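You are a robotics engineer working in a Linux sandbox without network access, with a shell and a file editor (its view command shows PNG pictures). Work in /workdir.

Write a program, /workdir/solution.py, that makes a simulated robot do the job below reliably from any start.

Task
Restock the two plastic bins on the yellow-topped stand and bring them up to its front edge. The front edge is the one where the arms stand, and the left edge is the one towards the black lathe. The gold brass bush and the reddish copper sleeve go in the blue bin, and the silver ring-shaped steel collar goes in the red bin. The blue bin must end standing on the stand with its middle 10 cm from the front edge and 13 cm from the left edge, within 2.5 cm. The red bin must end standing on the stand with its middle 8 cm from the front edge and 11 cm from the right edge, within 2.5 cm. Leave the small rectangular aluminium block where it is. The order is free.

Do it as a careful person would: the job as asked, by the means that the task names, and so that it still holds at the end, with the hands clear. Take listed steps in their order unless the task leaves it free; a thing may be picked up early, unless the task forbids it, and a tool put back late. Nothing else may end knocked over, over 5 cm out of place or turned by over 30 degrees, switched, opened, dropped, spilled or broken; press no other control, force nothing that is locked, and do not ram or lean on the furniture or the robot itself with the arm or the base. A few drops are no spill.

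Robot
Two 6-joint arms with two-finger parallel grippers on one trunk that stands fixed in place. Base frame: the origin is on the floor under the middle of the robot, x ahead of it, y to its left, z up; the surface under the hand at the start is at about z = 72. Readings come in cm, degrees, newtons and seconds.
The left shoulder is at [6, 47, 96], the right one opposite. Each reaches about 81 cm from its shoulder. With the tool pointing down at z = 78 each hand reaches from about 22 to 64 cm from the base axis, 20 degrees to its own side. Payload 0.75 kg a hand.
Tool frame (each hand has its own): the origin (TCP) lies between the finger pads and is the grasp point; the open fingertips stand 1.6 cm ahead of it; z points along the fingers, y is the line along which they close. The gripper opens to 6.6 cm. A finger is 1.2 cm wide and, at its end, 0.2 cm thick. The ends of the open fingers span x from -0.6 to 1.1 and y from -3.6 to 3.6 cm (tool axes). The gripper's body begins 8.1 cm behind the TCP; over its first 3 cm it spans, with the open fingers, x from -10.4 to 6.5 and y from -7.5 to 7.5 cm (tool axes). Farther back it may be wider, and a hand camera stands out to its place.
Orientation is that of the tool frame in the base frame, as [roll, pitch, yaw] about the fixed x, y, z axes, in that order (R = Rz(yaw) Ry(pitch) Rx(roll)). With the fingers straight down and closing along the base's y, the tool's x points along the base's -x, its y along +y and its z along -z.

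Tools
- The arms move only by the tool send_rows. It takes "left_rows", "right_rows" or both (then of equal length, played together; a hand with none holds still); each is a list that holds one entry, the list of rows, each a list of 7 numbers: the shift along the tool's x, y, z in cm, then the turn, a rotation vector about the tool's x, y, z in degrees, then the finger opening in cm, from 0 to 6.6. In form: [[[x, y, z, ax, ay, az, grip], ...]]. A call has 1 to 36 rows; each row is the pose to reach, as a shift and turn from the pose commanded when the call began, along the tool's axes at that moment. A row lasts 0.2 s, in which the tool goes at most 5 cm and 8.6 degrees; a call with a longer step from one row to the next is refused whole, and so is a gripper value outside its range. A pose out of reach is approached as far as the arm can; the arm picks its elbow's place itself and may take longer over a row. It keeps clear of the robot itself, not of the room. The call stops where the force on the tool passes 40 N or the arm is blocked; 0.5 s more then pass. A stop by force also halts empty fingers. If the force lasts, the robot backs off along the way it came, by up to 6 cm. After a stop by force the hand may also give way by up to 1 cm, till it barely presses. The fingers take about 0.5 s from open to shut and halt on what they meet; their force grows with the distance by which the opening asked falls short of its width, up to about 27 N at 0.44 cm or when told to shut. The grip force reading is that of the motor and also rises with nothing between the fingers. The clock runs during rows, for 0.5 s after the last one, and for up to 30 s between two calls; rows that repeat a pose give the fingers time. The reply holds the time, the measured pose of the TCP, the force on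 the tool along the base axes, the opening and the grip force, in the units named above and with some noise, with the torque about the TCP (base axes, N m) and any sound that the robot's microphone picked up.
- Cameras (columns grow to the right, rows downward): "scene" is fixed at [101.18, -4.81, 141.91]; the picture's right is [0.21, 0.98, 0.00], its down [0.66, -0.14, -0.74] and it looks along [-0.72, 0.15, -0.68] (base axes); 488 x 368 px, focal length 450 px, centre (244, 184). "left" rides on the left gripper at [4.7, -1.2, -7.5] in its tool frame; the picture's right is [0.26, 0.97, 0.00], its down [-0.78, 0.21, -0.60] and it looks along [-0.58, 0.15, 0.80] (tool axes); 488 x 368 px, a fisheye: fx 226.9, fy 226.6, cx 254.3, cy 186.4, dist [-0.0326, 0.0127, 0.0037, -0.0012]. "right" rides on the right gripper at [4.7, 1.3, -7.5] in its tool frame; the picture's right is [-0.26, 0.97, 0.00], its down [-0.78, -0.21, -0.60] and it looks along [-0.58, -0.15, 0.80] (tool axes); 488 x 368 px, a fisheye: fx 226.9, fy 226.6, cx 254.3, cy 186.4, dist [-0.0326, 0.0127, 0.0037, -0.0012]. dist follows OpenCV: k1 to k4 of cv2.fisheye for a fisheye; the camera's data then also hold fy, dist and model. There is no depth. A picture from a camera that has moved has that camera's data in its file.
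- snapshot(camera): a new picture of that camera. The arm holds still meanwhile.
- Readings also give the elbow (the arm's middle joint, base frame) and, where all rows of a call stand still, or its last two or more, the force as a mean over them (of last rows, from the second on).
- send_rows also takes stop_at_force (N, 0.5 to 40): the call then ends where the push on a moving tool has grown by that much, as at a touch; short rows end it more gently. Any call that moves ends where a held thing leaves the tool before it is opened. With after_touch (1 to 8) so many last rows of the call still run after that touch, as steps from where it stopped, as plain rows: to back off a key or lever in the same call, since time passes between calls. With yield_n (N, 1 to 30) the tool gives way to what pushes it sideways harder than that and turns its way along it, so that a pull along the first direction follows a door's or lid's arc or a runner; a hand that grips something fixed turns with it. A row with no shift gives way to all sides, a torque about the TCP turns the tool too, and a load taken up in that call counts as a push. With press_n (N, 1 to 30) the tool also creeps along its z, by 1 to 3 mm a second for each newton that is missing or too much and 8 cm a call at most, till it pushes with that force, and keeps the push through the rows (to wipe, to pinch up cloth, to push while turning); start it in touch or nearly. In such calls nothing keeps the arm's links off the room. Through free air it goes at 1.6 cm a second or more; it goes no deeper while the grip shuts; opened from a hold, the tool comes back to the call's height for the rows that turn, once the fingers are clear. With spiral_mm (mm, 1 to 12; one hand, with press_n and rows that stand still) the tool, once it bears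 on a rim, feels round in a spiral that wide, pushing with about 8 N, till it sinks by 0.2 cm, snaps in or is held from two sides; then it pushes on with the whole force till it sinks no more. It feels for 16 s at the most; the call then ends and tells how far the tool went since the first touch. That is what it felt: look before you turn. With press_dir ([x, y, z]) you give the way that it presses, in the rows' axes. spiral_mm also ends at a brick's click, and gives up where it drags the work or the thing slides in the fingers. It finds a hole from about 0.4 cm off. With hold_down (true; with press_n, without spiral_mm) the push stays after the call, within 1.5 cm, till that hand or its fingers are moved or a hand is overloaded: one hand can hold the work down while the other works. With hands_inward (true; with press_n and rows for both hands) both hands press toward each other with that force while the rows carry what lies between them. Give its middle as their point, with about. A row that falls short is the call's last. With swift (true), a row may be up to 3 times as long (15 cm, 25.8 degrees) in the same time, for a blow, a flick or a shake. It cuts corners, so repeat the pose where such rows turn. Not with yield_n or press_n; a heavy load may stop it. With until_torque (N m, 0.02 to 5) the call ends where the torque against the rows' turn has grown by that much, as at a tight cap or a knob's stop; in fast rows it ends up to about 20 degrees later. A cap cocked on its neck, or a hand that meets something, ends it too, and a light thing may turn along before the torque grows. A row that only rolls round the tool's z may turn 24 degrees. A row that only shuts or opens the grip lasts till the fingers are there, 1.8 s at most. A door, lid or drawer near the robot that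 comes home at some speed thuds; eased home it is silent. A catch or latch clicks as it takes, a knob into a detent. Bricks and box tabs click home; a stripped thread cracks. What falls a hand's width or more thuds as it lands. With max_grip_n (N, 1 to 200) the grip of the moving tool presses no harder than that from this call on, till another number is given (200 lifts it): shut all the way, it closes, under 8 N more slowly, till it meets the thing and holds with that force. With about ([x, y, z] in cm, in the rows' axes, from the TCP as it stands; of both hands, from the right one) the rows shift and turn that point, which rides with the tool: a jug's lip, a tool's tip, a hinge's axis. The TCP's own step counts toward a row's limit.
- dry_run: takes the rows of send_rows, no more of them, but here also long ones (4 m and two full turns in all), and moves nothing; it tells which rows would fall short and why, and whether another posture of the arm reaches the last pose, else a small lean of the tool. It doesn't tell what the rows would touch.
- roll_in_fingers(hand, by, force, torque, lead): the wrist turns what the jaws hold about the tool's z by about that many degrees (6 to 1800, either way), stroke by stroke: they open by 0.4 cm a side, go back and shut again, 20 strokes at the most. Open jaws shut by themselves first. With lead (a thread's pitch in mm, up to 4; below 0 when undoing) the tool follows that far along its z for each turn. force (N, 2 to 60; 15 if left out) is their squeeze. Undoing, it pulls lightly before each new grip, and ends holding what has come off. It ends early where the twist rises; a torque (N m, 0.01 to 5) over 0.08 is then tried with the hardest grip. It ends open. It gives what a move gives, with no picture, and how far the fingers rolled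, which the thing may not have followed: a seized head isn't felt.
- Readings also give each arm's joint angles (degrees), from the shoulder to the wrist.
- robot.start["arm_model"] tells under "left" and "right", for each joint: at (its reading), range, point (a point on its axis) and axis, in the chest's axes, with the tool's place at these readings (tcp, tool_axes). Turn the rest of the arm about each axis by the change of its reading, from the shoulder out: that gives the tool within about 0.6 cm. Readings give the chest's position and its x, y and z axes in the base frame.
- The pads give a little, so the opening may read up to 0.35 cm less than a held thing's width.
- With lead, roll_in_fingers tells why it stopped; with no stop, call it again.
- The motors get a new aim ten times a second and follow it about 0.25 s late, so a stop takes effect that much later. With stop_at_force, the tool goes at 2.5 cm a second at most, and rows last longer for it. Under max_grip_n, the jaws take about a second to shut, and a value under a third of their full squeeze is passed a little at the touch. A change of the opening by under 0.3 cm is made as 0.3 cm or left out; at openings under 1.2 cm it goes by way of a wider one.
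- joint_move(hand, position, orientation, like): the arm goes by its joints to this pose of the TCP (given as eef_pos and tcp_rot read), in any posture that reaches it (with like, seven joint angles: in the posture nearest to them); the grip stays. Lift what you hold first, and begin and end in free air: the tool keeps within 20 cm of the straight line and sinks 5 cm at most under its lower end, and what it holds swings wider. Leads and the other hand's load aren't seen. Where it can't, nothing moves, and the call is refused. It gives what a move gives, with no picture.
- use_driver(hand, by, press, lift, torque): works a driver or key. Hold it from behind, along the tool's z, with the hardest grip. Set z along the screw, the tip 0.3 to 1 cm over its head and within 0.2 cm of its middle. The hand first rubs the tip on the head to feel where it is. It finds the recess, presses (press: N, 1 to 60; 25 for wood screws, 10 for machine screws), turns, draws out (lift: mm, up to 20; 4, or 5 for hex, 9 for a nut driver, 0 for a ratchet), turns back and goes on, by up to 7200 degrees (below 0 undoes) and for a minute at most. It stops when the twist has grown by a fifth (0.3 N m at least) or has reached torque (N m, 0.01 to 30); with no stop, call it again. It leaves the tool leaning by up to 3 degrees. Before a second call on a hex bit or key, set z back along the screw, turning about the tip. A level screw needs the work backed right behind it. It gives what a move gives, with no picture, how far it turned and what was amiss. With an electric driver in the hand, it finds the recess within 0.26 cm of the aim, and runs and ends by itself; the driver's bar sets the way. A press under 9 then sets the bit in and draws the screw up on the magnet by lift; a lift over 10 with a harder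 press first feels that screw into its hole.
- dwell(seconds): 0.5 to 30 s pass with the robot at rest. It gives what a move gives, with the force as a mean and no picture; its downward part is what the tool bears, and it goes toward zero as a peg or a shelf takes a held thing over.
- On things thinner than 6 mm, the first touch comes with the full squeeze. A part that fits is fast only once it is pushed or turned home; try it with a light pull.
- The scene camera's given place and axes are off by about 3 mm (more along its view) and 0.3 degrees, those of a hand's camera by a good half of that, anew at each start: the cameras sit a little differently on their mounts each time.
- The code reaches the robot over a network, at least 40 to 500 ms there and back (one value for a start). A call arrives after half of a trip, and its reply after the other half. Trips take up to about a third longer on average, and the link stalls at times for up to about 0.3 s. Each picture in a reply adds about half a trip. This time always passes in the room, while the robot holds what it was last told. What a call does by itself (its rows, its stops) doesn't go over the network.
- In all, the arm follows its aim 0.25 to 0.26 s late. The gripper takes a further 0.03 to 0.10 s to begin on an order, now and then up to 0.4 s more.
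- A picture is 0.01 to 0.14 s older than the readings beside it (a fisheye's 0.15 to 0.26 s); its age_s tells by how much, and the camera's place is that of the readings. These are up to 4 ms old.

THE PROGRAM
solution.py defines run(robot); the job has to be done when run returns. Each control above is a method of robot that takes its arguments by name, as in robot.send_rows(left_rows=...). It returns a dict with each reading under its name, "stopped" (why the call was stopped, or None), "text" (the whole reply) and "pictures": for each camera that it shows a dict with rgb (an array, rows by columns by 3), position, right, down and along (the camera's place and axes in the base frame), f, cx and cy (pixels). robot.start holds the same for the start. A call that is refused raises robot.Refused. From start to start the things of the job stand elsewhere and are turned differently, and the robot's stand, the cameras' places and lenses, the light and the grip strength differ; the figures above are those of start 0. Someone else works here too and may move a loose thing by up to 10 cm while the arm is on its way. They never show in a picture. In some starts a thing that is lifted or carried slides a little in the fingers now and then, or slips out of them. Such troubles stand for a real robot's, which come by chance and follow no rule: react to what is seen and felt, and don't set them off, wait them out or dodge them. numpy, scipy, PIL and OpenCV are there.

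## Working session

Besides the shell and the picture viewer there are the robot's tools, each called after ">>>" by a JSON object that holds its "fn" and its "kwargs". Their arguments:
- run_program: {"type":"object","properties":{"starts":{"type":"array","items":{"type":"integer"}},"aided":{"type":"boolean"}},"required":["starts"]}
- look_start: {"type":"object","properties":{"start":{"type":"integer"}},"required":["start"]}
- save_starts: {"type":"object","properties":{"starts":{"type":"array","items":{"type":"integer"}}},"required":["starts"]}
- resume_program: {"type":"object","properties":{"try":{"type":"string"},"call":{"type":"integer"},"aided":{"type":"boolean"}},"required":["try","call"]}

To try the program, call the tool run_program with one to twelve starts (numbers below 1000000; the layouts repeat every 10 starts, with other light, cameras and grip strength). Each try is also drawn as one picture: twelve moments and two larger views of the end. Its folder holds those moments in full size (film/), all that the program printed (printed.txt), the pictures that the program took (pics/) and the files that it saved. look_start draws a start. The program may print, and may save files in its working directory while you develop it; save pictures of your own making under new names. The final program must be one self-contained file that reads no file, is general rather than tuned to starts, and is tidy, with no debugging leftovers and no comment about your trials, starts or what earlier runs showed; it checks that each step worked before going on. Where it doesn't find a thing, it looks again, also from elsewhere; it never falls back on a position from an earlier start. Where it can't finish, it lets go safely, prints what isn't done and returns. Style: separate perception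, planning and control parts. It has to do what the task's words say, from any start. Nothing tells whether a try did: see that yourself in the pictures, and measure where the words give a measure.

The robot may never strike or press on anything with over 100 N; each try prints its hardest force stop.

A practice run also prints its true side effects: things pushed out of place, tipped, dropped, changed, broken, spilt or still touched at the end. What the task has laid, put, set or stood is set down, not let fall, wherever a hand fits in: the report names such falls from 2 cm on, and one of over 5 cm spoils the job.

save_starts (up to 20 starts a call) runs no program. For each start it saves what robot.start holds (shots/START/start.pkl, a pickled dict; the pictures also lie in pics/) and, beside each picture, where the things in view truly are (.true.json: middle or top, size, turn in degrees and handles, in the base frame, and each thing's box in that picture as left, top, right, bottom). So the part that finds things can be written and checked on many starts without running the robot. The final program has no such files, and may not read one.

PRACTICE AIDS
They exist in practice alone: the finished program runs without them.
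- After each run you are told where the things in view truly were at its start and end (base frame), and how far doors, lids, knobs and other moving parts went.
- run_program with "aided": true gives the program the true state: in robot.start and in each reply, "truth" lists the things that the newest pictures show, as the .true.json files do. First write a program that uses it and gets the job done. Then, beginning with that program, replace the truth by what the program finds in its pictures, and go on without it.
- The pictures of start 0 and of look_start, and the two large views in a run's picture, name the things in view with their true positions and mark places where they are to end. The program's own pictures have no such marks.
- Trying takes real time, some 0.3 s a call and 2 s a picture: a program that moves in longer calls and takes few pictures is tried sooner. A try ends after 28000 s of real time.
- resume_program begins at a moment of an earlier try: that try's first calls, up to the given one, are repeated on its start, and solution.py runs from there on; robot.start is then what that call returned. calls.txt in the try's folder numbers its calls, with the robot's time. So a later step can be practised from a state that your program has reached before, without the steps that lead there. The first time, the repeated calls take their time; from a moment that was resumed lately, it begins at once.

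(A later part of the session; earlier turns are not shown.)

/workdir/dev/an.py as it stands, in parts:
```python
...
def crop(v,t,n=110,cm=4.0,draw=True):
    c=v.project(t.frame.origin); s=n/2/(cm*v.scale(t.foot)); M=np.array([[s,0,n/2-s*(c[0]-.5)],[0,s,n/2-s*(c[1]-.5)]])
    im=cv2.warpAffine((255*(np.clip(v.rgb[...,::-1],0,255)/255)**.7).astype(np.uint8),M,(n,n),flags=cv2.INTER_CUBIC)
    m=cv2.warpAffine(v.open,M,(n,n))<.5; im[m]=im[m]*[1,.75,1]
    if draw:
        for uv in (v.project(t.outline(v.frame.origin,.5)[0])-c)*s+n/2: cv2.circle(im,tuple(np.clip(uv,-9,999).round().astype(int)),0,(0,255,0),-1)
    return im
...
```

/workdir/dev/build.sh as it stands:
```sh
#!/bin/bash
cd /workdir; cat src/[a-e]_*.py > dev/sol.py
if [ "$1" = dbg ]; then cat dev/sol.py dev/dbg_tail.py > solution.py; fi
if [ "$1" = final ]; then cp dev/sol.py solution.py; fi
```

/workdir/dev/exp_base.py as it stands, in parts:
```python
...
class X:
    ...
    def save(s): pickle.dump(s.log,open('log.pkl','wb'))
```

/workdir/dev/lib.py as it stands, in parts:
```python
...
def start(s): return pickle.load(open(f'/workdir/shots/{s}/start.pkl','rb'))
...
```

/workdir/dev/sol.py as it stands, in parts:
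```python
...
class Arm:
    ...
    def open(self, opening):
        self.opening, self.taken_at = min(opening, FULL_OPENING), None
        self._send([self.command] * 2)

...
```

View /workdir/runs/020_start5544/film.png

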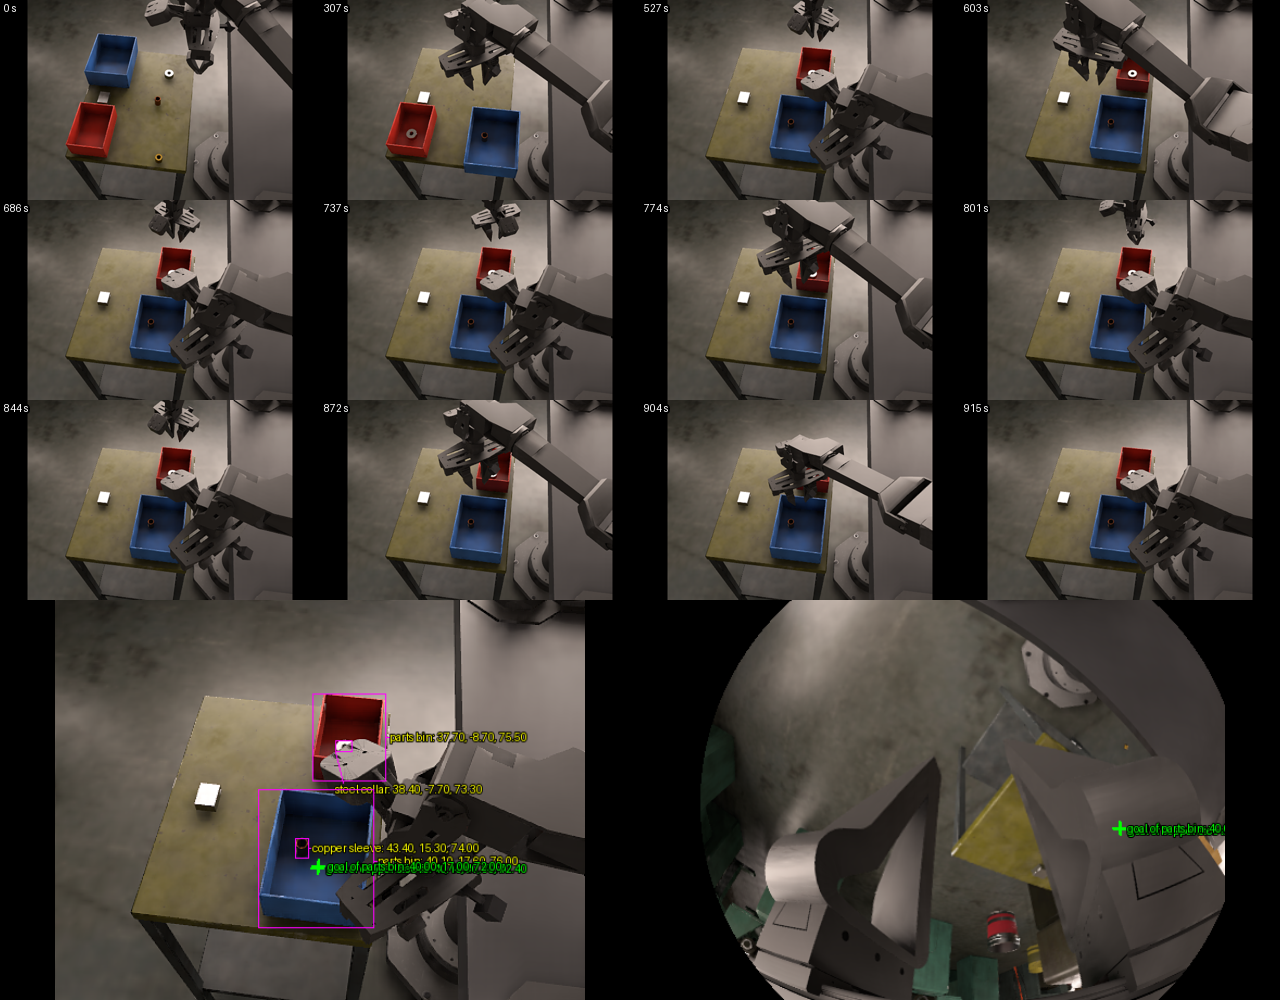

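```bash
cd /workdir; sed -n 140,215p runs/020_start5544/calls.txt | paste - - - - ; cat > solution.py <<'EOF'
def run(robot):
    print(robot.start["text"][:900])
    for t in robot.start.get("truth", []):
        print(t)
    r = robot.dwell(seconds=1.0)
    for cam in ("scene", "left"):
        r = robot.snapshot(camera=cam)
        for t in r.get("truth", []):
            if "bush" in str(t):
                print(cam, t)
EOF
```

```text
140 189.7 s send_rows	141 189.8 s snapshot	142 191.6 s send_rows	143 191.7 s snapshot
144 193.9 s send_rows	145 194.0 s snapshot	146 195.3 s send_rows	147 197.4 s send_rows
148 199.4 s send_rows	149 201.4 s send_rows	150 202.2 s joint_move	151 205.0 s send_rows
152 207.6 s send_rows	153 207.6 s snapshot	154 207.8 s snapshot	155 207.9 s snapshot
156 213.1 s send_rows	157 213.9 s joint_move	158 215.9 s send_rows	159 218.7 s send_rows
160 220.3 s send_rows	161 220.4 s snapshot	162 220.5 s snapshot	163 223.0 s send_rows
164 223.0 s snapshot	165 225.3 s send_rows	166 225.4 s snapshot	167 226.7 s send_rows
168 229.9 s send_rows	169 231.1 s send_rows	170 232.3 s send_rows	171 233.1 s joint_move
172 235.1 s send_rows	173 237.4 s send_rows	174 237.5 s snapshot	175 237.6 s snapshot
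176 237.8 s snapshot	177 242.3 s send_rows	178 244.4 s send_rows	179 244.5 s snapshot
180 244.7 s snapshot	181 244.8 s snapshot	182 248.2 s send_rows	183 249.4 s send_rows
184 249.4 s snapshot	185 249.6 s snapshot	186 249.7 s snapshot	187 253.6 s send_rows
188 255.2 s send_rows	189 255.3 s snapshot	190 255.4 s snapshot	191 255.5 s snapshot
192 260.5 s send_rows	193 262.6 s send_rows	194 262.7 s snapshot	195 262.8 s snapshot
196 266.3 s send_rows	197 266.4 s snapshot	198 266.5 s snapshot	199 269.8 s joint_move
200 270.8 s send_rows	201 273.4 s send_rows	202 274.9 s send_rows	203 275.0 s snapshot
204 275.1 s snapshot	205 276.5 s send_rows	206 278.5 s send_rows	207 278.6 s snapshot
208 278.7 s snapshot	209 280.3 s send_rows	210 280.4 s snapshot	211 280.5 s snapshot
212 282.1 s send_rows	213 282.1 s snapshot	214 284.0 s send_rows	215 284.0 s snapshot
```

>>> {"fn": "resume_program", "kwargs": {"try": "020_start5544", "call": 147, "aided": true}}

```text
start 5544: the program ran to its end; ended at 199 s after 3 calls; force stops 0; side effects: none; picture: runs/021_start5544/film.png
truly, at the start (base frame, cm): brass bush middle [39.2, 27.2, 73.2], turned -110.0 degrees; tray top [62.2, -9.9, 72.4], turned 0.0 degrees; copper sleeve middle [42.4, 5.5, 73.6], turned -138.0 degrees; steel collar middle [39.7, -8.0, 72.9], turned -133.0 degrees; tray top [62.1, 20.6, 72.4], turned 0.0 degrees; parts bin middle [62.2, -9.9, 76.0], turned 0.0 degrees; yellow stand top top [50.0, 5.0, 72.0], turned -90.0 degrees; parts bin middle [62.1, 20.6, 75.5], turned 0.0 degrees; aluminium block middle [62.3, 6.5, 73.0], turned -90.0 degrees
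truly, at the end (base frame, cm): brass bush middle [38.1, 24.4, 73.2], turned -121.0 degrees; tray top [41.1, 0.9, 72.4], turned -1.0 degrees; copper sleeve middle [44.1, -1.3, 74.0], turned -175.0 degrees; steel collar middle [62.8, 21.6, 73.3], turned -74.0 degrees; tray top [62.1, 20.6, 72.4], turned 0.0 degrees; parts bin middle [41.1, 0.9, 76.0], turned -1.0 degrees; parts bin middle [62.1, 20.6, 75.5], turned 0.0 degrees; aluminium block middle [62.3, 6.5, 73.0], turned -90.0 degrees
t: 197.4
left_eef_pos: [40.13, 24.14, 77.86]
left_tcp_rot: [179.4, 0.9, 150.4]
left_contact_force: [5.4, -4.7, 0.3]
left_torque: [0.24, 0.25, -0.05]
left_gripper_width: 0.0
left_gripper_force: 23.8
left_joint angles: [34.1, 29.2, 0.0, 106.5, -1.0, 43.6, 5.2]
left_elbow: [22.41, 35.91, 119.3]
right_eef_pos: [28.39, -39.91, 109.92]
right_tcp_rot: [179.9, 0.9, -136.5]
right_contact_force: [-1.1, -1.5, -1.3]
right_torque: [0.19, -0.25, 0.03]
right_gripper_width: 2.94
right_gripper_force: 0.0
right_joint angles: [17.2, -23.5, 0.0, 105.9, 0.5, 96.9, -26.3]
right_elbow: [-0.2, -48.89, 125.91]
left joints allow a turn about the tool's z of: [180.0, -170.0]
chest position: [0.0, 0.01, 96.0]
chest axes: [[1.0, 0.0, 0.0], [0.0, 1.0, 0.0], [0.0, 0.0, 1.0]]
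stopped in row 5 (left hand): the held thing left the tool; the commanded pose is now the measured one
{'name': 'brass bush', 'centre': [38.1, 24.4, 73.2], 'size': [2.4, 2.4, 2.4], 'yaw': -121.0, 'tilt': 0, 'foot_top_z': [72.0, 74.4]}
{'name': 'tray', 'top': [41.1, 0.9, 72.4], 'size': [14.4, 18.4], 'yaw': -1.0}
{'name': 'copper sleeve', 'centre': [44.1, -1.3, 74.0], 'size': [2.2, 2.2, 3.2], 'yaw': -175.0, 'tilt': 0, 'foot_top_z': [72.4, 75.6]}
{'name': 'steel collar', 'centre': [62.8, 21.6, 73.3], 'size': [3.6, 3.6, 1.8], 'yaw': -74.0, 'tilt': 0, 'foot_top_z': [72.4, 74.2]}
{'name': 'tray', 'top': [62.1, 20.6, 72.4], 'size': [10.4, 14.4], 'yaw': 0.0}
{'name': 'parts bin', 'centre': [41.1, 0.9, 76.0], 'size': [16.0, 20.0, 8.0], 'yaw': -1.0, 'tilt': 0, 'foot_top_z': [72.0, 80.0]}
{'name': 'yellow stand top', 'top': [50.0, 5.0, 72.0], 'size': [46.0, 36.0], 'yaw': -90.0}
{'name': 'parts bin', 'centre': [62.1, 20.6, 75.5], 'size': [12.0, 16.0, 7.0], 'yaw': 0.0, 'tilt': 0, 'foot_top_z': [72.0, 79.0]}
{'name': 'aluminium block', 'centre': [62.3, 6.5, 73.0], 'size': [4.8, 3.8, 2.0], 'yaw': -90.0, 'tilt': 0, 'foot_top_z': [72.0, 74.0]}
scene {'name': 'brass bush', 'centre': [38.1, 24.4, 73.2], 'size': [2.4, 2.4, 2.4], 'yaw': -121.0, 'tilt': 0, 'foot_top_z': [72.0, 74.4]}
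left {'name': 'brass bush', 'centre': [38.1, 24.4, 73.2], 'size': [2.4, 2.4, 2.4], 'yaw': -121.0, 'tilt': 0, 'foot_top_z': [72.0, 74.4]}
```

>>> {"fn": "resume_program", "kwargs": {"try": "020_start5544", "call": 169, "aided": true}}

```text
start 5544: the program ran to its end; ended at 233 s after 3 calls; force stops 0; side effects: none; picture: runs/022_start5544/film.png
truly, at the start (base frame, cm): brass bush middle [39.2, 27.2, 73.2], turned -110.0 degrees; tray top [62.2, -9.9, 72.4], turned 0.0 degrees; copper sleeve middle [42.4, 5.5, 73.6], turned -138.0 degrees; steel collar middle [39.7, -8.0, 72.9], turned -133.0 degrees; tray top [62.1, 20.6, 72.4], turned 0.0 degrees; parts bin middle [62.2, -9.9, 76.0], turned 0.0 degrees; yellow stand top top [50.0, 5.0, 72.0], turned -90.0 degrees; parts bin middle [62.1, 20.6, 75.5], turned 0.0 degrees; aluminium block middle [62.3, 6.5, 73.0], turned -90.0 degrees
truly, at the end (base frame, cm): 
t: 230.8
left_eef_pos: [40.24, 19.94, 84.66]
left_tcp_rot: [179.4, 0.7, 150.4]
left_contact_force: [7.5, -5.3, -6.1]
left_mean force: [3.25, -1.77, -8.12]
left_torque: [0.22, 0.31, 0.02]
left_gripper_width: 3.01
left_gripper_force: 0.0
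left_joint angles: [38.6, 25.0, 0.0, 97.3, -0.9, 57.1, 9.5]
left_elbow: [20.1, 35.7, 120.73]
right_eef_pos: [28.83, -39.69, 109.62]
right_tcp_rot: [179.5, 0.2, -136.1]
right_contact_force: [12.7, 5.6, 7.1]
right_mean force: [12.34, 5.01, 7.07]
right_torque: [0.17, -0.22, 0.06]
right_gripper_width: 2.94
right_gripper_force: 0.0
right_joint angles: [17.3, -22.2, 0.0, 105.4, 0.5, 96.9, -26.5]
right_elbow: [0.5, -48.71, 125.99]
left joints allow a turn about the tool's z of: [180.0, -160.0]
chest position: [0.0, 0.01, 96.0]
chest axes: [[1.0, 0.0, 0.0], [0.0, 1.0, 0.0], [0.0, 0.0, 1.0]]
heard: thud
```

>>> {"fn": "resume_program", "kwargs": {"try": "020_start5544", "call": 168, "aided": true}}

```text
start 5544: the program ran to its end; ended at 231 s after 3 calls; force stops 0; side effects: bench bush is still touched; picture: runs/023_start5544/film.png
truly, at the start (base frame, cm): brass bush middle [39.2, 27.2, 73.2], turned -110.0 degrees; tray top [62.2, -9.9, 72.4], turned 0.0 degrees; copper sleeve middle [42.4, 5.5, 73.6], turned -138.0 degrees; steel collar middle [39.7, -8.0, 72.9], turned -133.0 degrees; tray top [62.1, 20.6, 72.4], turned 0.0 degrees; parts bin middle [62.2, -9.9, 76.0], turned 0.0 degrees; yellow stand top top [50.0, 5.0, 72.0], turned -90.0 degrees; parts bin middle [62.1, 20.6, 75.5], turned 0.0 degrees; aluminium block middle [62.3, 6.5, 73.0], turned -90.0 degrees
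truly, at the end (base frame, cm): brass bush middle [40.2, 20.2, 83.6], turned -121.0 degrees; steel collar middle [62.8, 21.6, 73.3], turned -74.0 degrees; tray top [62.1, 20.6, 72.4], turned 0.0 degrees; parts bin middle [41.1, 0.9, 76.0], turned -1.0 degrees; parts bin middle [62.1, 20.6, 75.5], turned 0.0 degrees; aluminium block middle [62.3, 6.5, 73.0], turned -90.0 degrees
t: 229.6
left_eef_pos: [40.17, 20.0, 84.41]
left_tcp_rot: [179.3, 0.3, 150.4]
left_contact_force: [-0.1, 0.9, -10.3]
left_torque: [-0.26, -0.23, -0.03]
left_gripper_width: 2.31
left_gripper_force: 31.7
left_joint angles: [38.6, 25.4, 0.0, 97.3, -0.9, 57.2, 9.5]
left_elbow: [20.21, 35.61, 120.6]
right_eef_pos: [28.83, -39.69, 109.64]
right_tcp_rot: [179.5, 0.2, -136.1]
right_contact_force: [12.1, 4.4, 7.4]
right_torque: [0.18, -0.19, 0.05]
right_gripper_width: 2.94
right_gripper_force: 0.0
right_joint angles: [17.3, -22.2, 0.0, 105.4, 0.5, 96.9, -26.5]
right_elbow: [0.5, -48.69, 126.01]
left joints allow a turn about the tool's z of: [180.0, -160.0]
chest position: [0.0, 0.01, 96.0]
chest axes: [[1.0, 0.0, 0.0], [0.0, 1.0, 0.0], [0.0, 0.0, 1.0]]
{'name': 'brass bush', 'centre': [40.2, 20.2, 83.6], 'size': [2.4, 2.4, 2.4], 'yaw': -121.0, 'tilt': 1, 'foot_top_z': [82.4, 84.8]}
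{'name': 'tray', 'top': [41.1, 0.9, 72.4], 'size': [14.4, 18.4], 'yaw': -1.0}
{'name': 'copper sleeve', 'centre': [44.1, -1.3, 74.0], 'size': [2.2, 2.2, 3.2], 'yaw': -175.0, 'tilt': 0, 'foot_top_z': [72.4, 75.6]}
{'name': 'steel collar', 'centre': [62.8, 21.6, 73.3], 'size': [3.6, 3.6, 1.8], 'yaw': -74.0, 'tilt': 0, 'foot_top_z': [72.4, 74.2]}
{'name': 'tray', 'top': [62.1, 20.6, 72.4], 'size': [10.4, 14.4], 'yaw': 0.0}
{'name': 'parts bin', 'centre': [41.1, 0.9, 76.0], 'size': [16.0, 20.0, 8.0], 'yaw': -1.0, 'tilt': 0, 'foot_top_z': [72.0, 80.0]}
{'name': 'parts bin', 'centre': [62.1, 20.6, 75.5], 'size': [12.0, 16.0, 7.0], 'yaw': 0.0, 'tilt': 0, 'foot_top_z': [72.0, 79.0]}
{'name': 'aluminium block', 'centre': [62.3, 6.5, 73.0], 'size': [4.8, 3.8, 2.0], 'yaw': -90.0, 'tilt': 0, 'foot_top_z': [72.0, 74.0]}
scene {'name': 'brass bush', 'centre': [40.2, 20.2, 83.6], 'size': [2.4, 2.4, 2.4], 'yaw': -121.0, 'tilt': 1, 'foot_top_z': [82.4, 84.8]}
left {'name': 'brass bush', 'centre': [40.2, 20.2, 83.6], 'size': [2.4, 2.4, 2.4], 'yaw': -121.0, 'tilt': 1, 'foot_top_z': [82.4, 84.8]}
```

```bash
cd /workdir; dev/build.sh final; cp solution.py dev/final_v5.py; awk 'length>112' solution.py; grep -n -i -E "truth|pickle|LOG\b|debug|open\(\"|imwrite|np\.save|np\.load|trial|start [0-9]" solution.py; python -c "import solution; print(solution.run)"; rm -rf __pycache__; wc solution.py; md5sum solution.py; sed -n 1,40p solution.py; df -h /workdir | tail -1
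```

```text
<function run at 0x7fb27f9df100>
 1822  9964 87225 solution.py
f821b3bcececc006446eef31cc8ea865  solution.py
"""Restock the two bins on the yellow stand and bring them up to its front edge.

The program looks, plans one step, carries it out and looks again, until the
pictures show the job done. Lengths are in cm and angles in radians, in the
base frame, unless a name says otherwise.
"""
from contextlib import suppress
from dataclasses import dataclass, field, replace
from functools import lru_cache
from itertools import combinations, product
from operator import itemgetter

import cv2
import numpy as np
from scipy import ndimage
from scipy.sparse.csgraph import dijkstra
from scipy.spatial import ConvexHull
from scipy.spatial.distance import cdist
from scipy.spatial.transform import Rotation

# =============================================================================
# Shapes of the things and of the robot
# =============================================================================

DEG = np.pi / 180
UP = np.array([0.0, 0.0, 1.0])

TOP = 72.0                                  # height of the stand's top
STAND_SIZE = (40.0, 50.0, 2.2)
BIN_SIZES = {"blue": (16.0, 20.0, 8.0), "red": (12.0, 16.0, 7.0)}
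WALL = 0.4                                  # thickness of a bin's walls and floor
BLOCK_SIZE = (3.8, 4.8, 2.0)
PART_SIZES = {                              # radius, radius of the bore, length
    "brass bush": (1.2, 0.62, 2.4),
    "copper sleeve": (1.1, 0.82, 3.2),
    "steel collar": (1.8, 0.68, 1.8),
}
CHAMFER = 0.05
HOMES = {"brass bush": "blue", "copper sleeve": "blue", "steel collar": "red"}
GOALS = {                                   # from the front edge, side (+1 is left), from that side
/dev/vda        252G  3.4G   78G   5% /
```

>>> {"fn": "run_program", "kwargs": {"starts": [404170,415281,426392,437403,448514,459625,460736,471847,482958,493069], "aided": false}}

```text
start 404170: the program ran to its end; ended at 361 s after 262 calls; force stops 0; side effects: none; picture: runs/024_start404170/film.png
truly, at the start (base frame, cm): brass bush middle [42.9, 9.8, 73.2], turned -102.0 degrees; tray top [47.4, -6.5, 72.4], turned 0.0 degrees; copper sleeve middle [35.5, 22.0, 73.6], turned 169.0 degrees; steel collar middle [30.6, -10.9, 72.9], turned 76.0 degrees; tray top [50.0, 24.2, 72.4], turned 0.0 degrees; parts bin middle [47.4, -6.5, 76.0], turned 0.0 degrees; yellow stand top top [40.0, 5.0, 72.0], turned -90.0 degrees; parts bin middle [50.0, 24.2, 75.5], turned 0.0 degrees; aluminium block middle [56.0, 11.8, 73.0], turned -90.0 degrees
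truly, at the end (base frame, cm): brass bush middle [31.0, 15.8, 73.6], turned -112.0 degrees; tray top [29.8, 16.7, 72.4], turned 0.0 degrees; copper sleeve middle [29.1, 22.2, 74.0], turned 131.0 degrees; steel collar middle [28.9, -8.9, 73.3], turned 155.0 degrees; tray top [28.1, -9.3, 72.4], turned -1.0 degrees; parts bin middle [29.8, 16.7, 76.0], turned 0.0 degrees; yellow stand top top [40.0, 5.0, 72.0], turned -90.0 degrees; parts bin middle [28.1, -9.3, 75.5], turned -1.0 degrees
Both bins are stocked and stand at the front edge.

start 415281: the program ran to its end; ended at 274 s after 224 calls; force stops 0; side effects: none; picture: runs/024_start415281/film.png
truly, at the start (base frame, cm): brass bush middle [36.9, 21.1, 73.2], turned 155.0 degrees; tray top [50.5, 2.1, 72.4], turned 0.0 degrees; copper sleeve middle [30.2, 25.0, 73.6], turned -59.0 degrees; steel collar middle [42.7, 15.9, 72.9], turned 105.0 degrees; tray top [55.7, 28.8, 72.4], turned 0.0 degrees; parts bin middle [50.5, 2.1, 76.0], turned 0.0 degrees; yellow stand top top [45.0, 10.0, 72.0], turned -90.0 degrees; parts bin middle [55.7, 28.8, 75.5], turned 0.0 degrees; aluminium block middle [61.0, 16.2, 73.0], turned -90.0 degrees
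truly, at the end (base frame, cm): brass bush middle [37.3, 21.8, 73.6], turned 161.0 degrees; tray top [34.9, 22.0, 72.4], turned -1.0 degrees; copper sleeve middle [31.7, 26.0, 74.0], turned -14.0 degrees; steel collar middle [32.5, -3.9, 73.3], turned 180.0 degrees; tray top [32.6, -4.2, 72.4], turned -1.0 degrees; parts bin middle [34.9, 22.0, 76.0], turned -1.0 degrees; yellow stand top top [45.0, 10.0, 72.0], turned -90.0 degrees; parts bin middle [32.6, -4.2, 75.5], turned -1.0 degrees
Both bins are stocked and stand at the front edge.

start 426392: the program ran to its end; ended at 310 s after 232 calls; force stops 0; side effects: none; picture: runs/024_start426392/film.png
truly, at the start (base frame, cm): brass bush middle [27.5, -1.6, 73.2], turned -146.0 degrees; tray top [56.4, -11.1, 72.4], turned 0.0 degrees; copper sleeve middle [36.4, 3.2, 73.6], turned -113.0 degrees; steel collar middle [43.6, -7.5, 72.9], turned 119.0 degrees; tray top [54.6, 15.0, 72.4], turned 0.0 degrees; parts bin middle [56.4, -11.1, 76.0], turned 0.0 degrees; yellow stand top top [45.0, 5.0, 72.0], turned -90.0 degrees; parts bin middle [54.6, 15.0, 75.5], turned 0.0 degrees; aluminium block middle [61.0, 3.2, 73.0], turned -90.0 degrees
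truly, at the end (base frame, cm): brass bush middle [31.9, 13.6, 73.6], turned 155.0 degrees; tray top [35.1, 17.0, 72.4], turned 0.0 degrees; copper sleeve middle [38.3, 14.9, 74.0], turned -148.0 degrees; steel collar middle [35.0, -9.3, 73.3], turned 163.0 degrees; tray top [32.9, -9.0, 72.4], turned 0.0 degrees; parts bin middle [35.1, 17.0, 76.0], turned 0.0 degrees; yellow stand top top [45.0, 5.0, 72.0], turned -90.0 degrees; parts bin middle [32.9, -9.0, 75.5], turned 0.0 degrees
Both bins are stocked and stand at the front edge.

start 437403: the program ran to its end; ended at 355 s after 262 calls; force stops 0; side effects: none; picture: runs/024_start437403/film.png
truly, at the start (base frame, cm): brass bush middle [30.0, -5.7, 73.2], turned -92.0 degrees; tray top [48.9, -15.8, 72.4], turned 0.0 degrees; copper sleeve middle [39.0, 5.0, 73.6], turned 5.0 degrees; steel collar middle [38.6, -1.9, 72.9], turned 137.0 degrees; tray top [52.3, 16.4, 72.4], turned 0.0 degrees; parts bin middle [48.9, -15.8, 76.0], turned 0.0 degrees; yellow stand top top [45.0, 0.0, 72.0], turned -90.0 degrees; parts bin middle [52.3, 16.4, 75.5], turned 0.0 degrees; aluminium block middle [58.0, 1.5, 73.0], turned -90.0 degrees
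truly, at the end (base frame, cm): brass bush middle [34.8, 10.3, 73.6], turned -43.0 degrees; tray top [34.7, 12.1, 72.4], turned 0.0 degrees; copper sleeve middle [36.9, 16.0, 74.0], turned -10.0 degrees; steel collar middle [34.4, -13.5, 73.3], turned -166.0 degrees; tray top [33.5, -13.8, 72.4], turned 0.0 degrees; parts bin middle [34.7, 12.1, 76.0], turned 0.0 degrees; yellow stand top top [45.0, 0.0, 72.0], turned -90.0 degrees; parts bin middle [33.5, -13.8, 75.5], turned 0.0 degrees
Looking again: the brass bush isn't where it was seen
Looking again: the left arm was stopped: stopped in row 5 (left hand): the held thing left the tool; the commanded pose is now the measured one
Both bins are stocked and stand at the front edge.

start 448514: the program ran to its end; ended at 437 s after 286 calls; force stops 0; side effects: none; picture: runs/024_start448514/film.png
truly, at the start (base frame, cm): brass bush middle [39.2, 27.2, 73.2], turned -110.0 degrees; tray top [62.2, -9.9, 72.4], turned 0.0 degrees; copper sleeve middle [42.4, 5.5, 73.6], turned -138.0 degrees; steel collar middle [39.7, -8.0, 72.9], turned -133.0 degrees; tray top [62.1, 20.6, 72.4], turned 0.0 degrees; parts bin middle [62.2, -9.9, 76.0], turned 0.0 degrees; yellow stand top top [50.0, 5.0, 72.0], turned -90.0 degrees; parts bin middle [62.1, 20.6, 75.5], turned 0.0 degrees; aluminium block middle [62.3, 6.5, 73.0], turned -90.0 degrees
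truly, at the end (base frame, cm): brass bush middle [39.9, 20.0, 73.6], turned -147.0 degrees; tray top [40.1, 17.0, 72.4], turned 0.0 degrees; copper sleeve middle [43.3, 14.9, 74.0], turned -175.0 degrees; steel collar middle [39.1, -7.3, 73.3], turned -84.0 degrees; tray top [37.9, -8.7, 72.4], turned 0.0 degrees; parts bin middle [40.1, 17.0, 76.0], turned 0.0 degrees; yellow stand top top [50.0, 5.0, 72.0], turned -90.0 degrees; parts bin middle [37.9, -8.7, 75.5], turned 0.0 degrees
Both bins are stocked and stand at the front edge.

start 459625: the program ran to its end; ended at 330 s after 237 calls; force stops 0; side effects: none; picture: runs/024_start459625/film.png
truly, at the start (base frame, cm): brass bush middle [37.8, 5.9, 73.2], turned 27.0 degrees; tray top [57.4, -12.8, 72.4], turned 0.0 degrees; copper sleeve middle [31.9, -4.2, 73.6], turned -80.0 degrees; steel collar middle [39.2, -12.9, 72.9], turned 148.0 degrees; tray top [62.4, 20.3, 72.4], turned 0.0 degrees; parts bin middle [57.4, -12.8, 76.0], turned 0.0 degrees; yellow stand top top [50.0, 5.0, 72.0], turned -90.0 degrees; parts bin middle [62.4, 20.3, 75.5], turned 0.0 degrees; aluminium block middle [66.0, 1.9, 73.0], turned -90.0 degrees
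truly, at the end (base frame, cm): brass bush middle [42.6, 16.2, 73.6], turned -11.0 degrees; tray top [40.0, 17.0, 72.4], turned 0.0 degrees; copper sleeve middle [37.0, 14.1, 74.0], turned -137.0 degrees; steel collar middle [38.7, -8.0, 73.3], turned -169.0 degrees; tray top [38.2, -8.9, 72.4], turned 0.0 degrees; parts bin middle [40.0, 17.0, 76.0], turned 0.0 degrees; yellow stand top top [50.0, 5.0, 72.0], turned -90.0 degrees; parts bin middle [38.2, -8.9, 75.5], turned 0.0 degrees
Looking again: the steel collar isn't where it was seen
Both bins are stocked and stand at the front edge.

start 460736: the program ran to its end; ended at 315 s after 250 calls; force stops 0; side effects: none; picture: runs/024_start460736/film.png
truly, at the start (base frame, cm): brass bush middle [36.4, 4.1, 73.2], turned -125.0 degrees; tray top [58.9, -14.5, 72.4], turned 0.0 degrees; copper sleeve middle [43.9, 7.9, 73.6], turned -29.0 degrees; steel collar middle [30.9, -11.8, 72.9], turned 64.0 degrees; tray top [57.9, 12.5, 72.4], turned 0.0 degrees; parts bin middle [58.9, -14.5, 76.0], turned 0.0 degrees; yellow stand top top [45.0, -5.0, 72.0], turned -90.0 degrees; parts bin middle [57.9, 12.5, 75.5], turned 0.0 degrees; aluminium block middle [61.0, -0.6, 73.0], turned -90.0 degrees
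truly, at the end (base frame, cm): brass bush middle [37.5, 5.1, 73.6], turned -164.0 degrees; tray top [34.7, 7.0, 72.4], turned -1.0 degrees; copper sleeve middle [32.4, 9.5, 74.0], turned -1.0 degrees; steel collar middle [33.2, -18.2, 73.3], turned 128.0 degrees; tray top [33.2, -19.0, 72.4], turned 0.0 degrees; parts bin middle [34.7, 7.0, 76.0], turned -1.0 degrees; yellow stand top top [45.0, -5.0, 72.0], turned -90.0 degrees; parts bin middle [33.2, -19.0, 75.5], turned 0.0 degrees
Looking again: the red bin has slid in the fingers
Both bins are stocked and stand at the front edge.

start 471847: the program ran to its end; ended at 354 s after 253 calls; force stops 0; side effects: none; picture: runs/024_start471847/film.png
truly, at the start (base frame, cm): brass bush middle [27.5, 3.6, 73.2], turned 10.0 degrees; tray top [53.9, -2.9, 72.4], turned 0.0 degrees; copper sleeve middle [22.9, 18.4, 73.6], turned 143.0 degrees; steel collar middle [35.5, 3.1, 72.9], turned 140.0 degrees; tray top [55.4, 22.6, 72.4], turned 0.0 degrees; parts bin middle [53.9, -2.9, 76.0], turned 0.0 degrees; yellow stand top top [40.0, 5.0, 72.0], turned -90.0 degrees; parts bin middle [55.4, 22.6, 75.5], turned 0.0 degrees; aluminium block middle [56.0, 10.9, 73.0], turned -90.0 degrees
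truly, at the end (base frame, cm): brass bush middle [27.3, 12.7, 73.6], turned -50.0 degrees; tray top [29.1, 16.9, 72.4], turned 0.0 degrees; copper sleeve middle [28.0, 21.6, 74.0], turned 73.0 degrees; steel collar middle [27.4, -8.6, 73.3], turned -174.0 degrees; tray top [27.8, -8.9, 72.4], turned 0.0 degrees; parts bin middle [29.1, 16.9, 76.0], turned 0.0 degrees; yellow stand top top [40.0, 5.0, 72.0], turned -90.0 degrees; parts bin middle [27.8, -8.9, 75.5], turned 0.0 degrees
Looking again: the steel collar isn't where it was seen
Both bins are stocked and stand at the front edge.

start 482958: the program ran to its end; ended at 348 s after 241 calls; force stops 0; side effects: none; picture: runs/024_start482958/film.png
truly, at the start (base frame, cm): brass bush middle [34.7, 11.6, 73.2], turned -144.0 degrees; tray top [54.0, -3.6, 72.4], turned 0.0 degrees; copper sleeve middle [39.3, 7.1, 73.6], turned -163.0 degrees; steel collar middle [41.1, 13.2, 72.9], turned 27.0 degrees; tray top [57.0, 25.4, 72.4], turned 0.0 degrees; parts bin middle [54.0, -3.6, 76.0], turned 0.0 degrees; yellow stand top top [45.0, 10.0, 72.0], turned -90.0 degrees; parts bin middle [57.0, 25.4, 75.5], turned 0.0 degrees; aluminium block middle [57.5, 11.5, 73.0], turned -90.0 degrees
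truly, at the end (base frame, cm): brass bush middle [32.6, 18.0, 73.6], turned 148.0 degrees; tray top [35.4, 22.0, 72.4], turned 0.0 degrees; copper sleeve middle [37.2, 18.2, 74.0], turned 121.0 degrees; steel collar middle [33.1, -3.8, 73.3], turned -3.0 degrees; tray top [33.5, -4.1, 72.4], turned 0.0 degrees; parts bin middle [35.4, 22.0, 76.0], turned 0.0 degrees; yellow stand top top [45.0, 10.0, 72.0], turned -90.0 degrees; parts bin middle [33.5, -4.1, 75.5], turned 0.0 degrees
Both bins are stocked and stand at the front edge.

start 493069: the program ran to its end; ended at 375 s after 237 calls; force stops 0; side effects: none; picture: runs/024_start493069/film.png
truly, at the start (base frame, cm): brass bush middle [27.8, 27.5, 73.2], turned -135.0 degrees; tray top [47.7, -11.6, 72.4], turned 0.0 degrees; copper sleeve middle [28.8, 11.3, 73.6], turned 177.0 degrees; steel collar middle [23.1, 3.0, 72.9], turned -100.0 degrees; tray top [50.2, 20.9, 72.4], turned 0.0 degrees; parts bin middle [47.7, -11.6, 76.0], turned 0.0 degrees; yellow stand top top [40.0, 5.0, 72.0], turned -90.0 degrees; parts bin middle [50.2, 20.9, 75.5], turned 0.0 degrees; aluminium block middle [56.0, 9.0, 73.0], turned -90.0 degrees
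truly, at the end (base frame, cm): brass bush middle [26.8, 20.3, 73.6], turned -89.0 degrees; tray top [29.1, 17.1, 72.4], turned 0.0 degrees; copper sleeve middle [32.2, 19.1, 74.0], turned 129.0 degrees; steel collar middle [27.6, -8.9, 73.3], turned -74.0 degrees; tray top [28.3, -9.1, 72.4], turned -1.0 degrees; parts bin middle [29.1, 17.1, 76.0], turned 0.0 degrees; yellow stand top top [40.0, 5.0, 72.0], turned -90.0 degrees; parts bin middle [28.3, -9.1, 75.5], turned -1.0 degrees
Both bins are stocked and stand at the front edge.
```

```bash
cd /workdir; cat > dev/check024.py <<'EOF'
import numpy as np
from PIL import Image
# stand, blue, red, bush, sleeve, collar (true end positions as reported)
D = {
404170: ((40,5),(29.8,16.7),(28.1,-9.3),(31.0,15.8),(29.1,22.2),(28.9,-8.9)),
415281: ((45,10),(34.9,22.0),(32.6,-4.2),(37.3,21.8),(31.7,26.0),(32.5,-3.9)),
426392: ((45,5),(35.1,17.0),(32.9,-9.0),(31.9,13.6),(38.3,14.9),(35.0,-9.3)),
437403: ((45,0),(34.7,12.1),(33.5,-13.8),(34.8,10.3),(36.9,16.0),(34.4,-13.5)),
448514: ((50,5),(40.1,17.0),(37.9,-8.7),(39.9,20.0),(43.3,14.9),(39.1,-7.3)),
459625: ((50,5),(40.0,17.0),(38.2,-8.9),(42.6,16.2),(37.0,14.1),(38.7,-8.0)),
460736: ((45,-5),(34.7,7.0),(33.2,-19.0),(37.5,5.1),(32.4,9.5),(33.2,-18.2)),
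471847: ((40,5),(29.1,16.9),(27.8,-8.9),(27.3,12.7),(28.0,21.6),(27.4,-8.6)),
482958: ((45,10),(35.4,22.0),(33.5,-4.1),(32.6,18.0),(37.2,18.2),(33.1,-3.8)),
493069: ((40,5),(29.1,17.1),(28.3,-9.1),(26.8,20.3),(32.2,19.1),(27.6,-8.9)),
}
for s, v in D.items():
    st, b, r, bu, sl, co = map(np.array, v)
    print(s, "blue miss %.2f red miss %.2f" % (np.linalg.norm(b-st-(-10,12)), np.linalg.norm(r-st-(-12,-14))),
          "inside", all(abs(bu-b) < (6.4,8.4)), all(abs(sl-b) < (6.5,8.5)), all(abs(co-r) < (3.8,5.8)))
sheet = Image.new("RGB", (4*400, 3*300))
for k, s in enumerate(D):
    im = Image.open(f"runs/024_start{s}/film.png").convert("RGB")
    w, h = im.size
    sheet.paste(im.crop((55, h-400, 585, h)).resize((400, 300)), (k % 4*400, k//4*300))
sheet.save("v/ends024.png")
EOF
python dev/check024.py; for d in runs/024_*; do cmp $d/solution.py solution.py; done; md5sum solution.py; ls
```

```text
404170 blue miss 0.36 red miss 0.32 inside True True True
415281 blue miss 0.10 red miss 0.45 inside True True True
426392 blue miss 0.10 red miss 0.10 inside True True True
437403 blue miss 0.32 red miss 0.54 inside True True True
448514 blue miss 0.10 red miss 0.32 inside True True True
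459625 blue miss 0.00 red miss 0.22 inside True True True
460736 blue miss 0.30 red miss 0.20 inside True True True
471847 blue miss 0.91 red miss 0.22 inside True True True
482958 blue miss 0.40 red miss 0.51 inside True True True
493069 blue miss 0.91 red miss 0.32 inside True True True
f821b3bcececc006446eef31cc8ea865  solution.py
dev
pics
runs
shots
solution.py
src
start0
v
```

View /workdir/v/ends024.png

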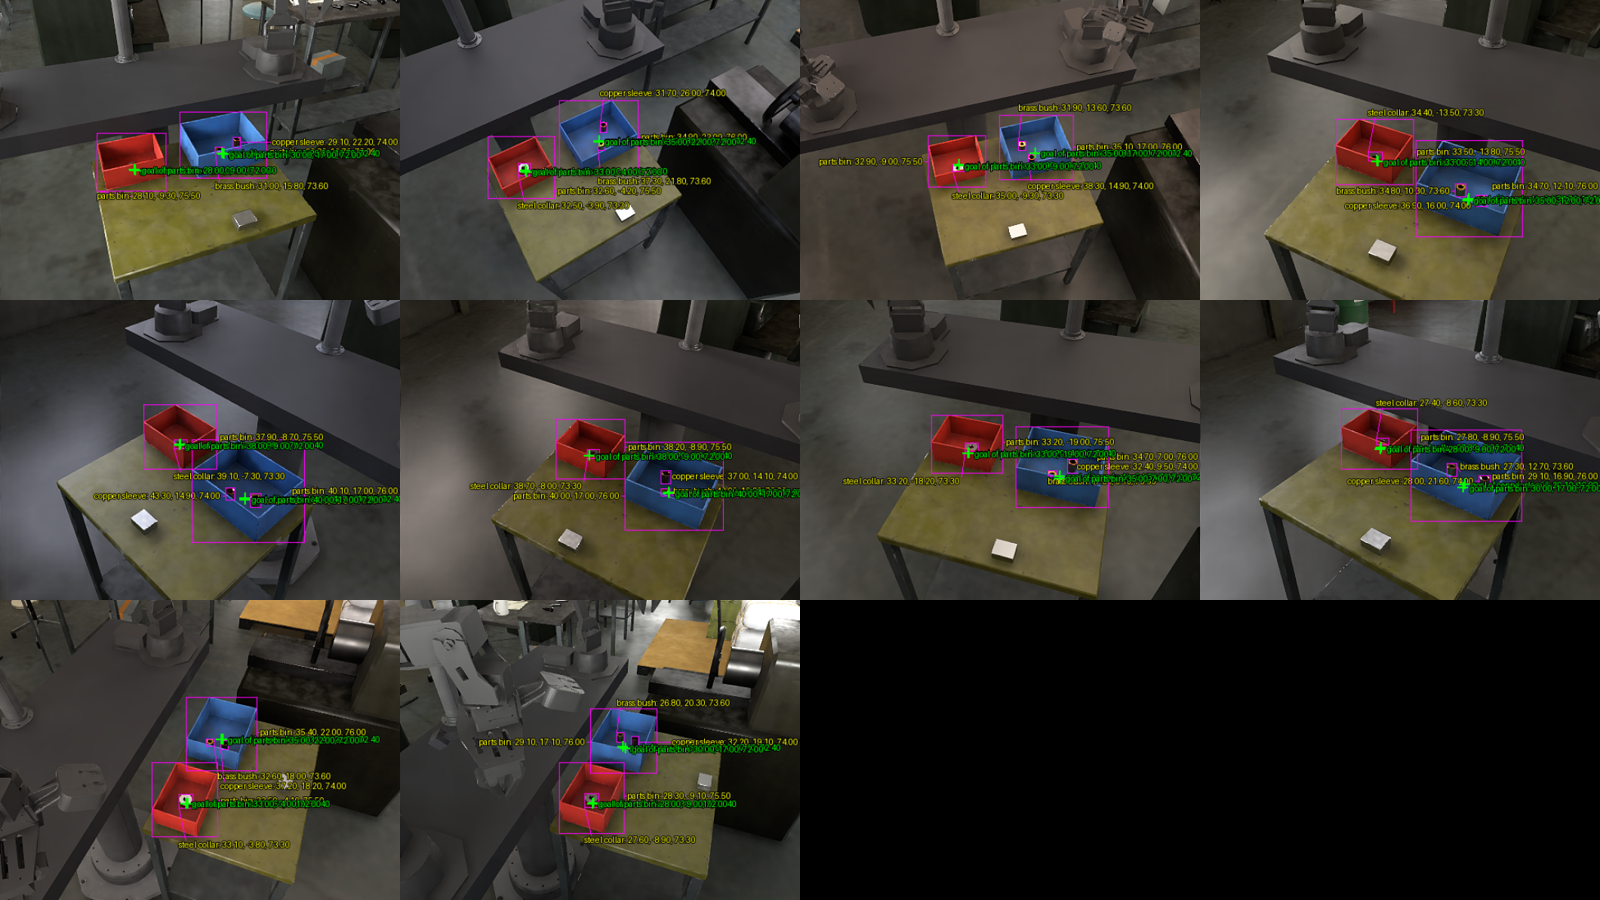

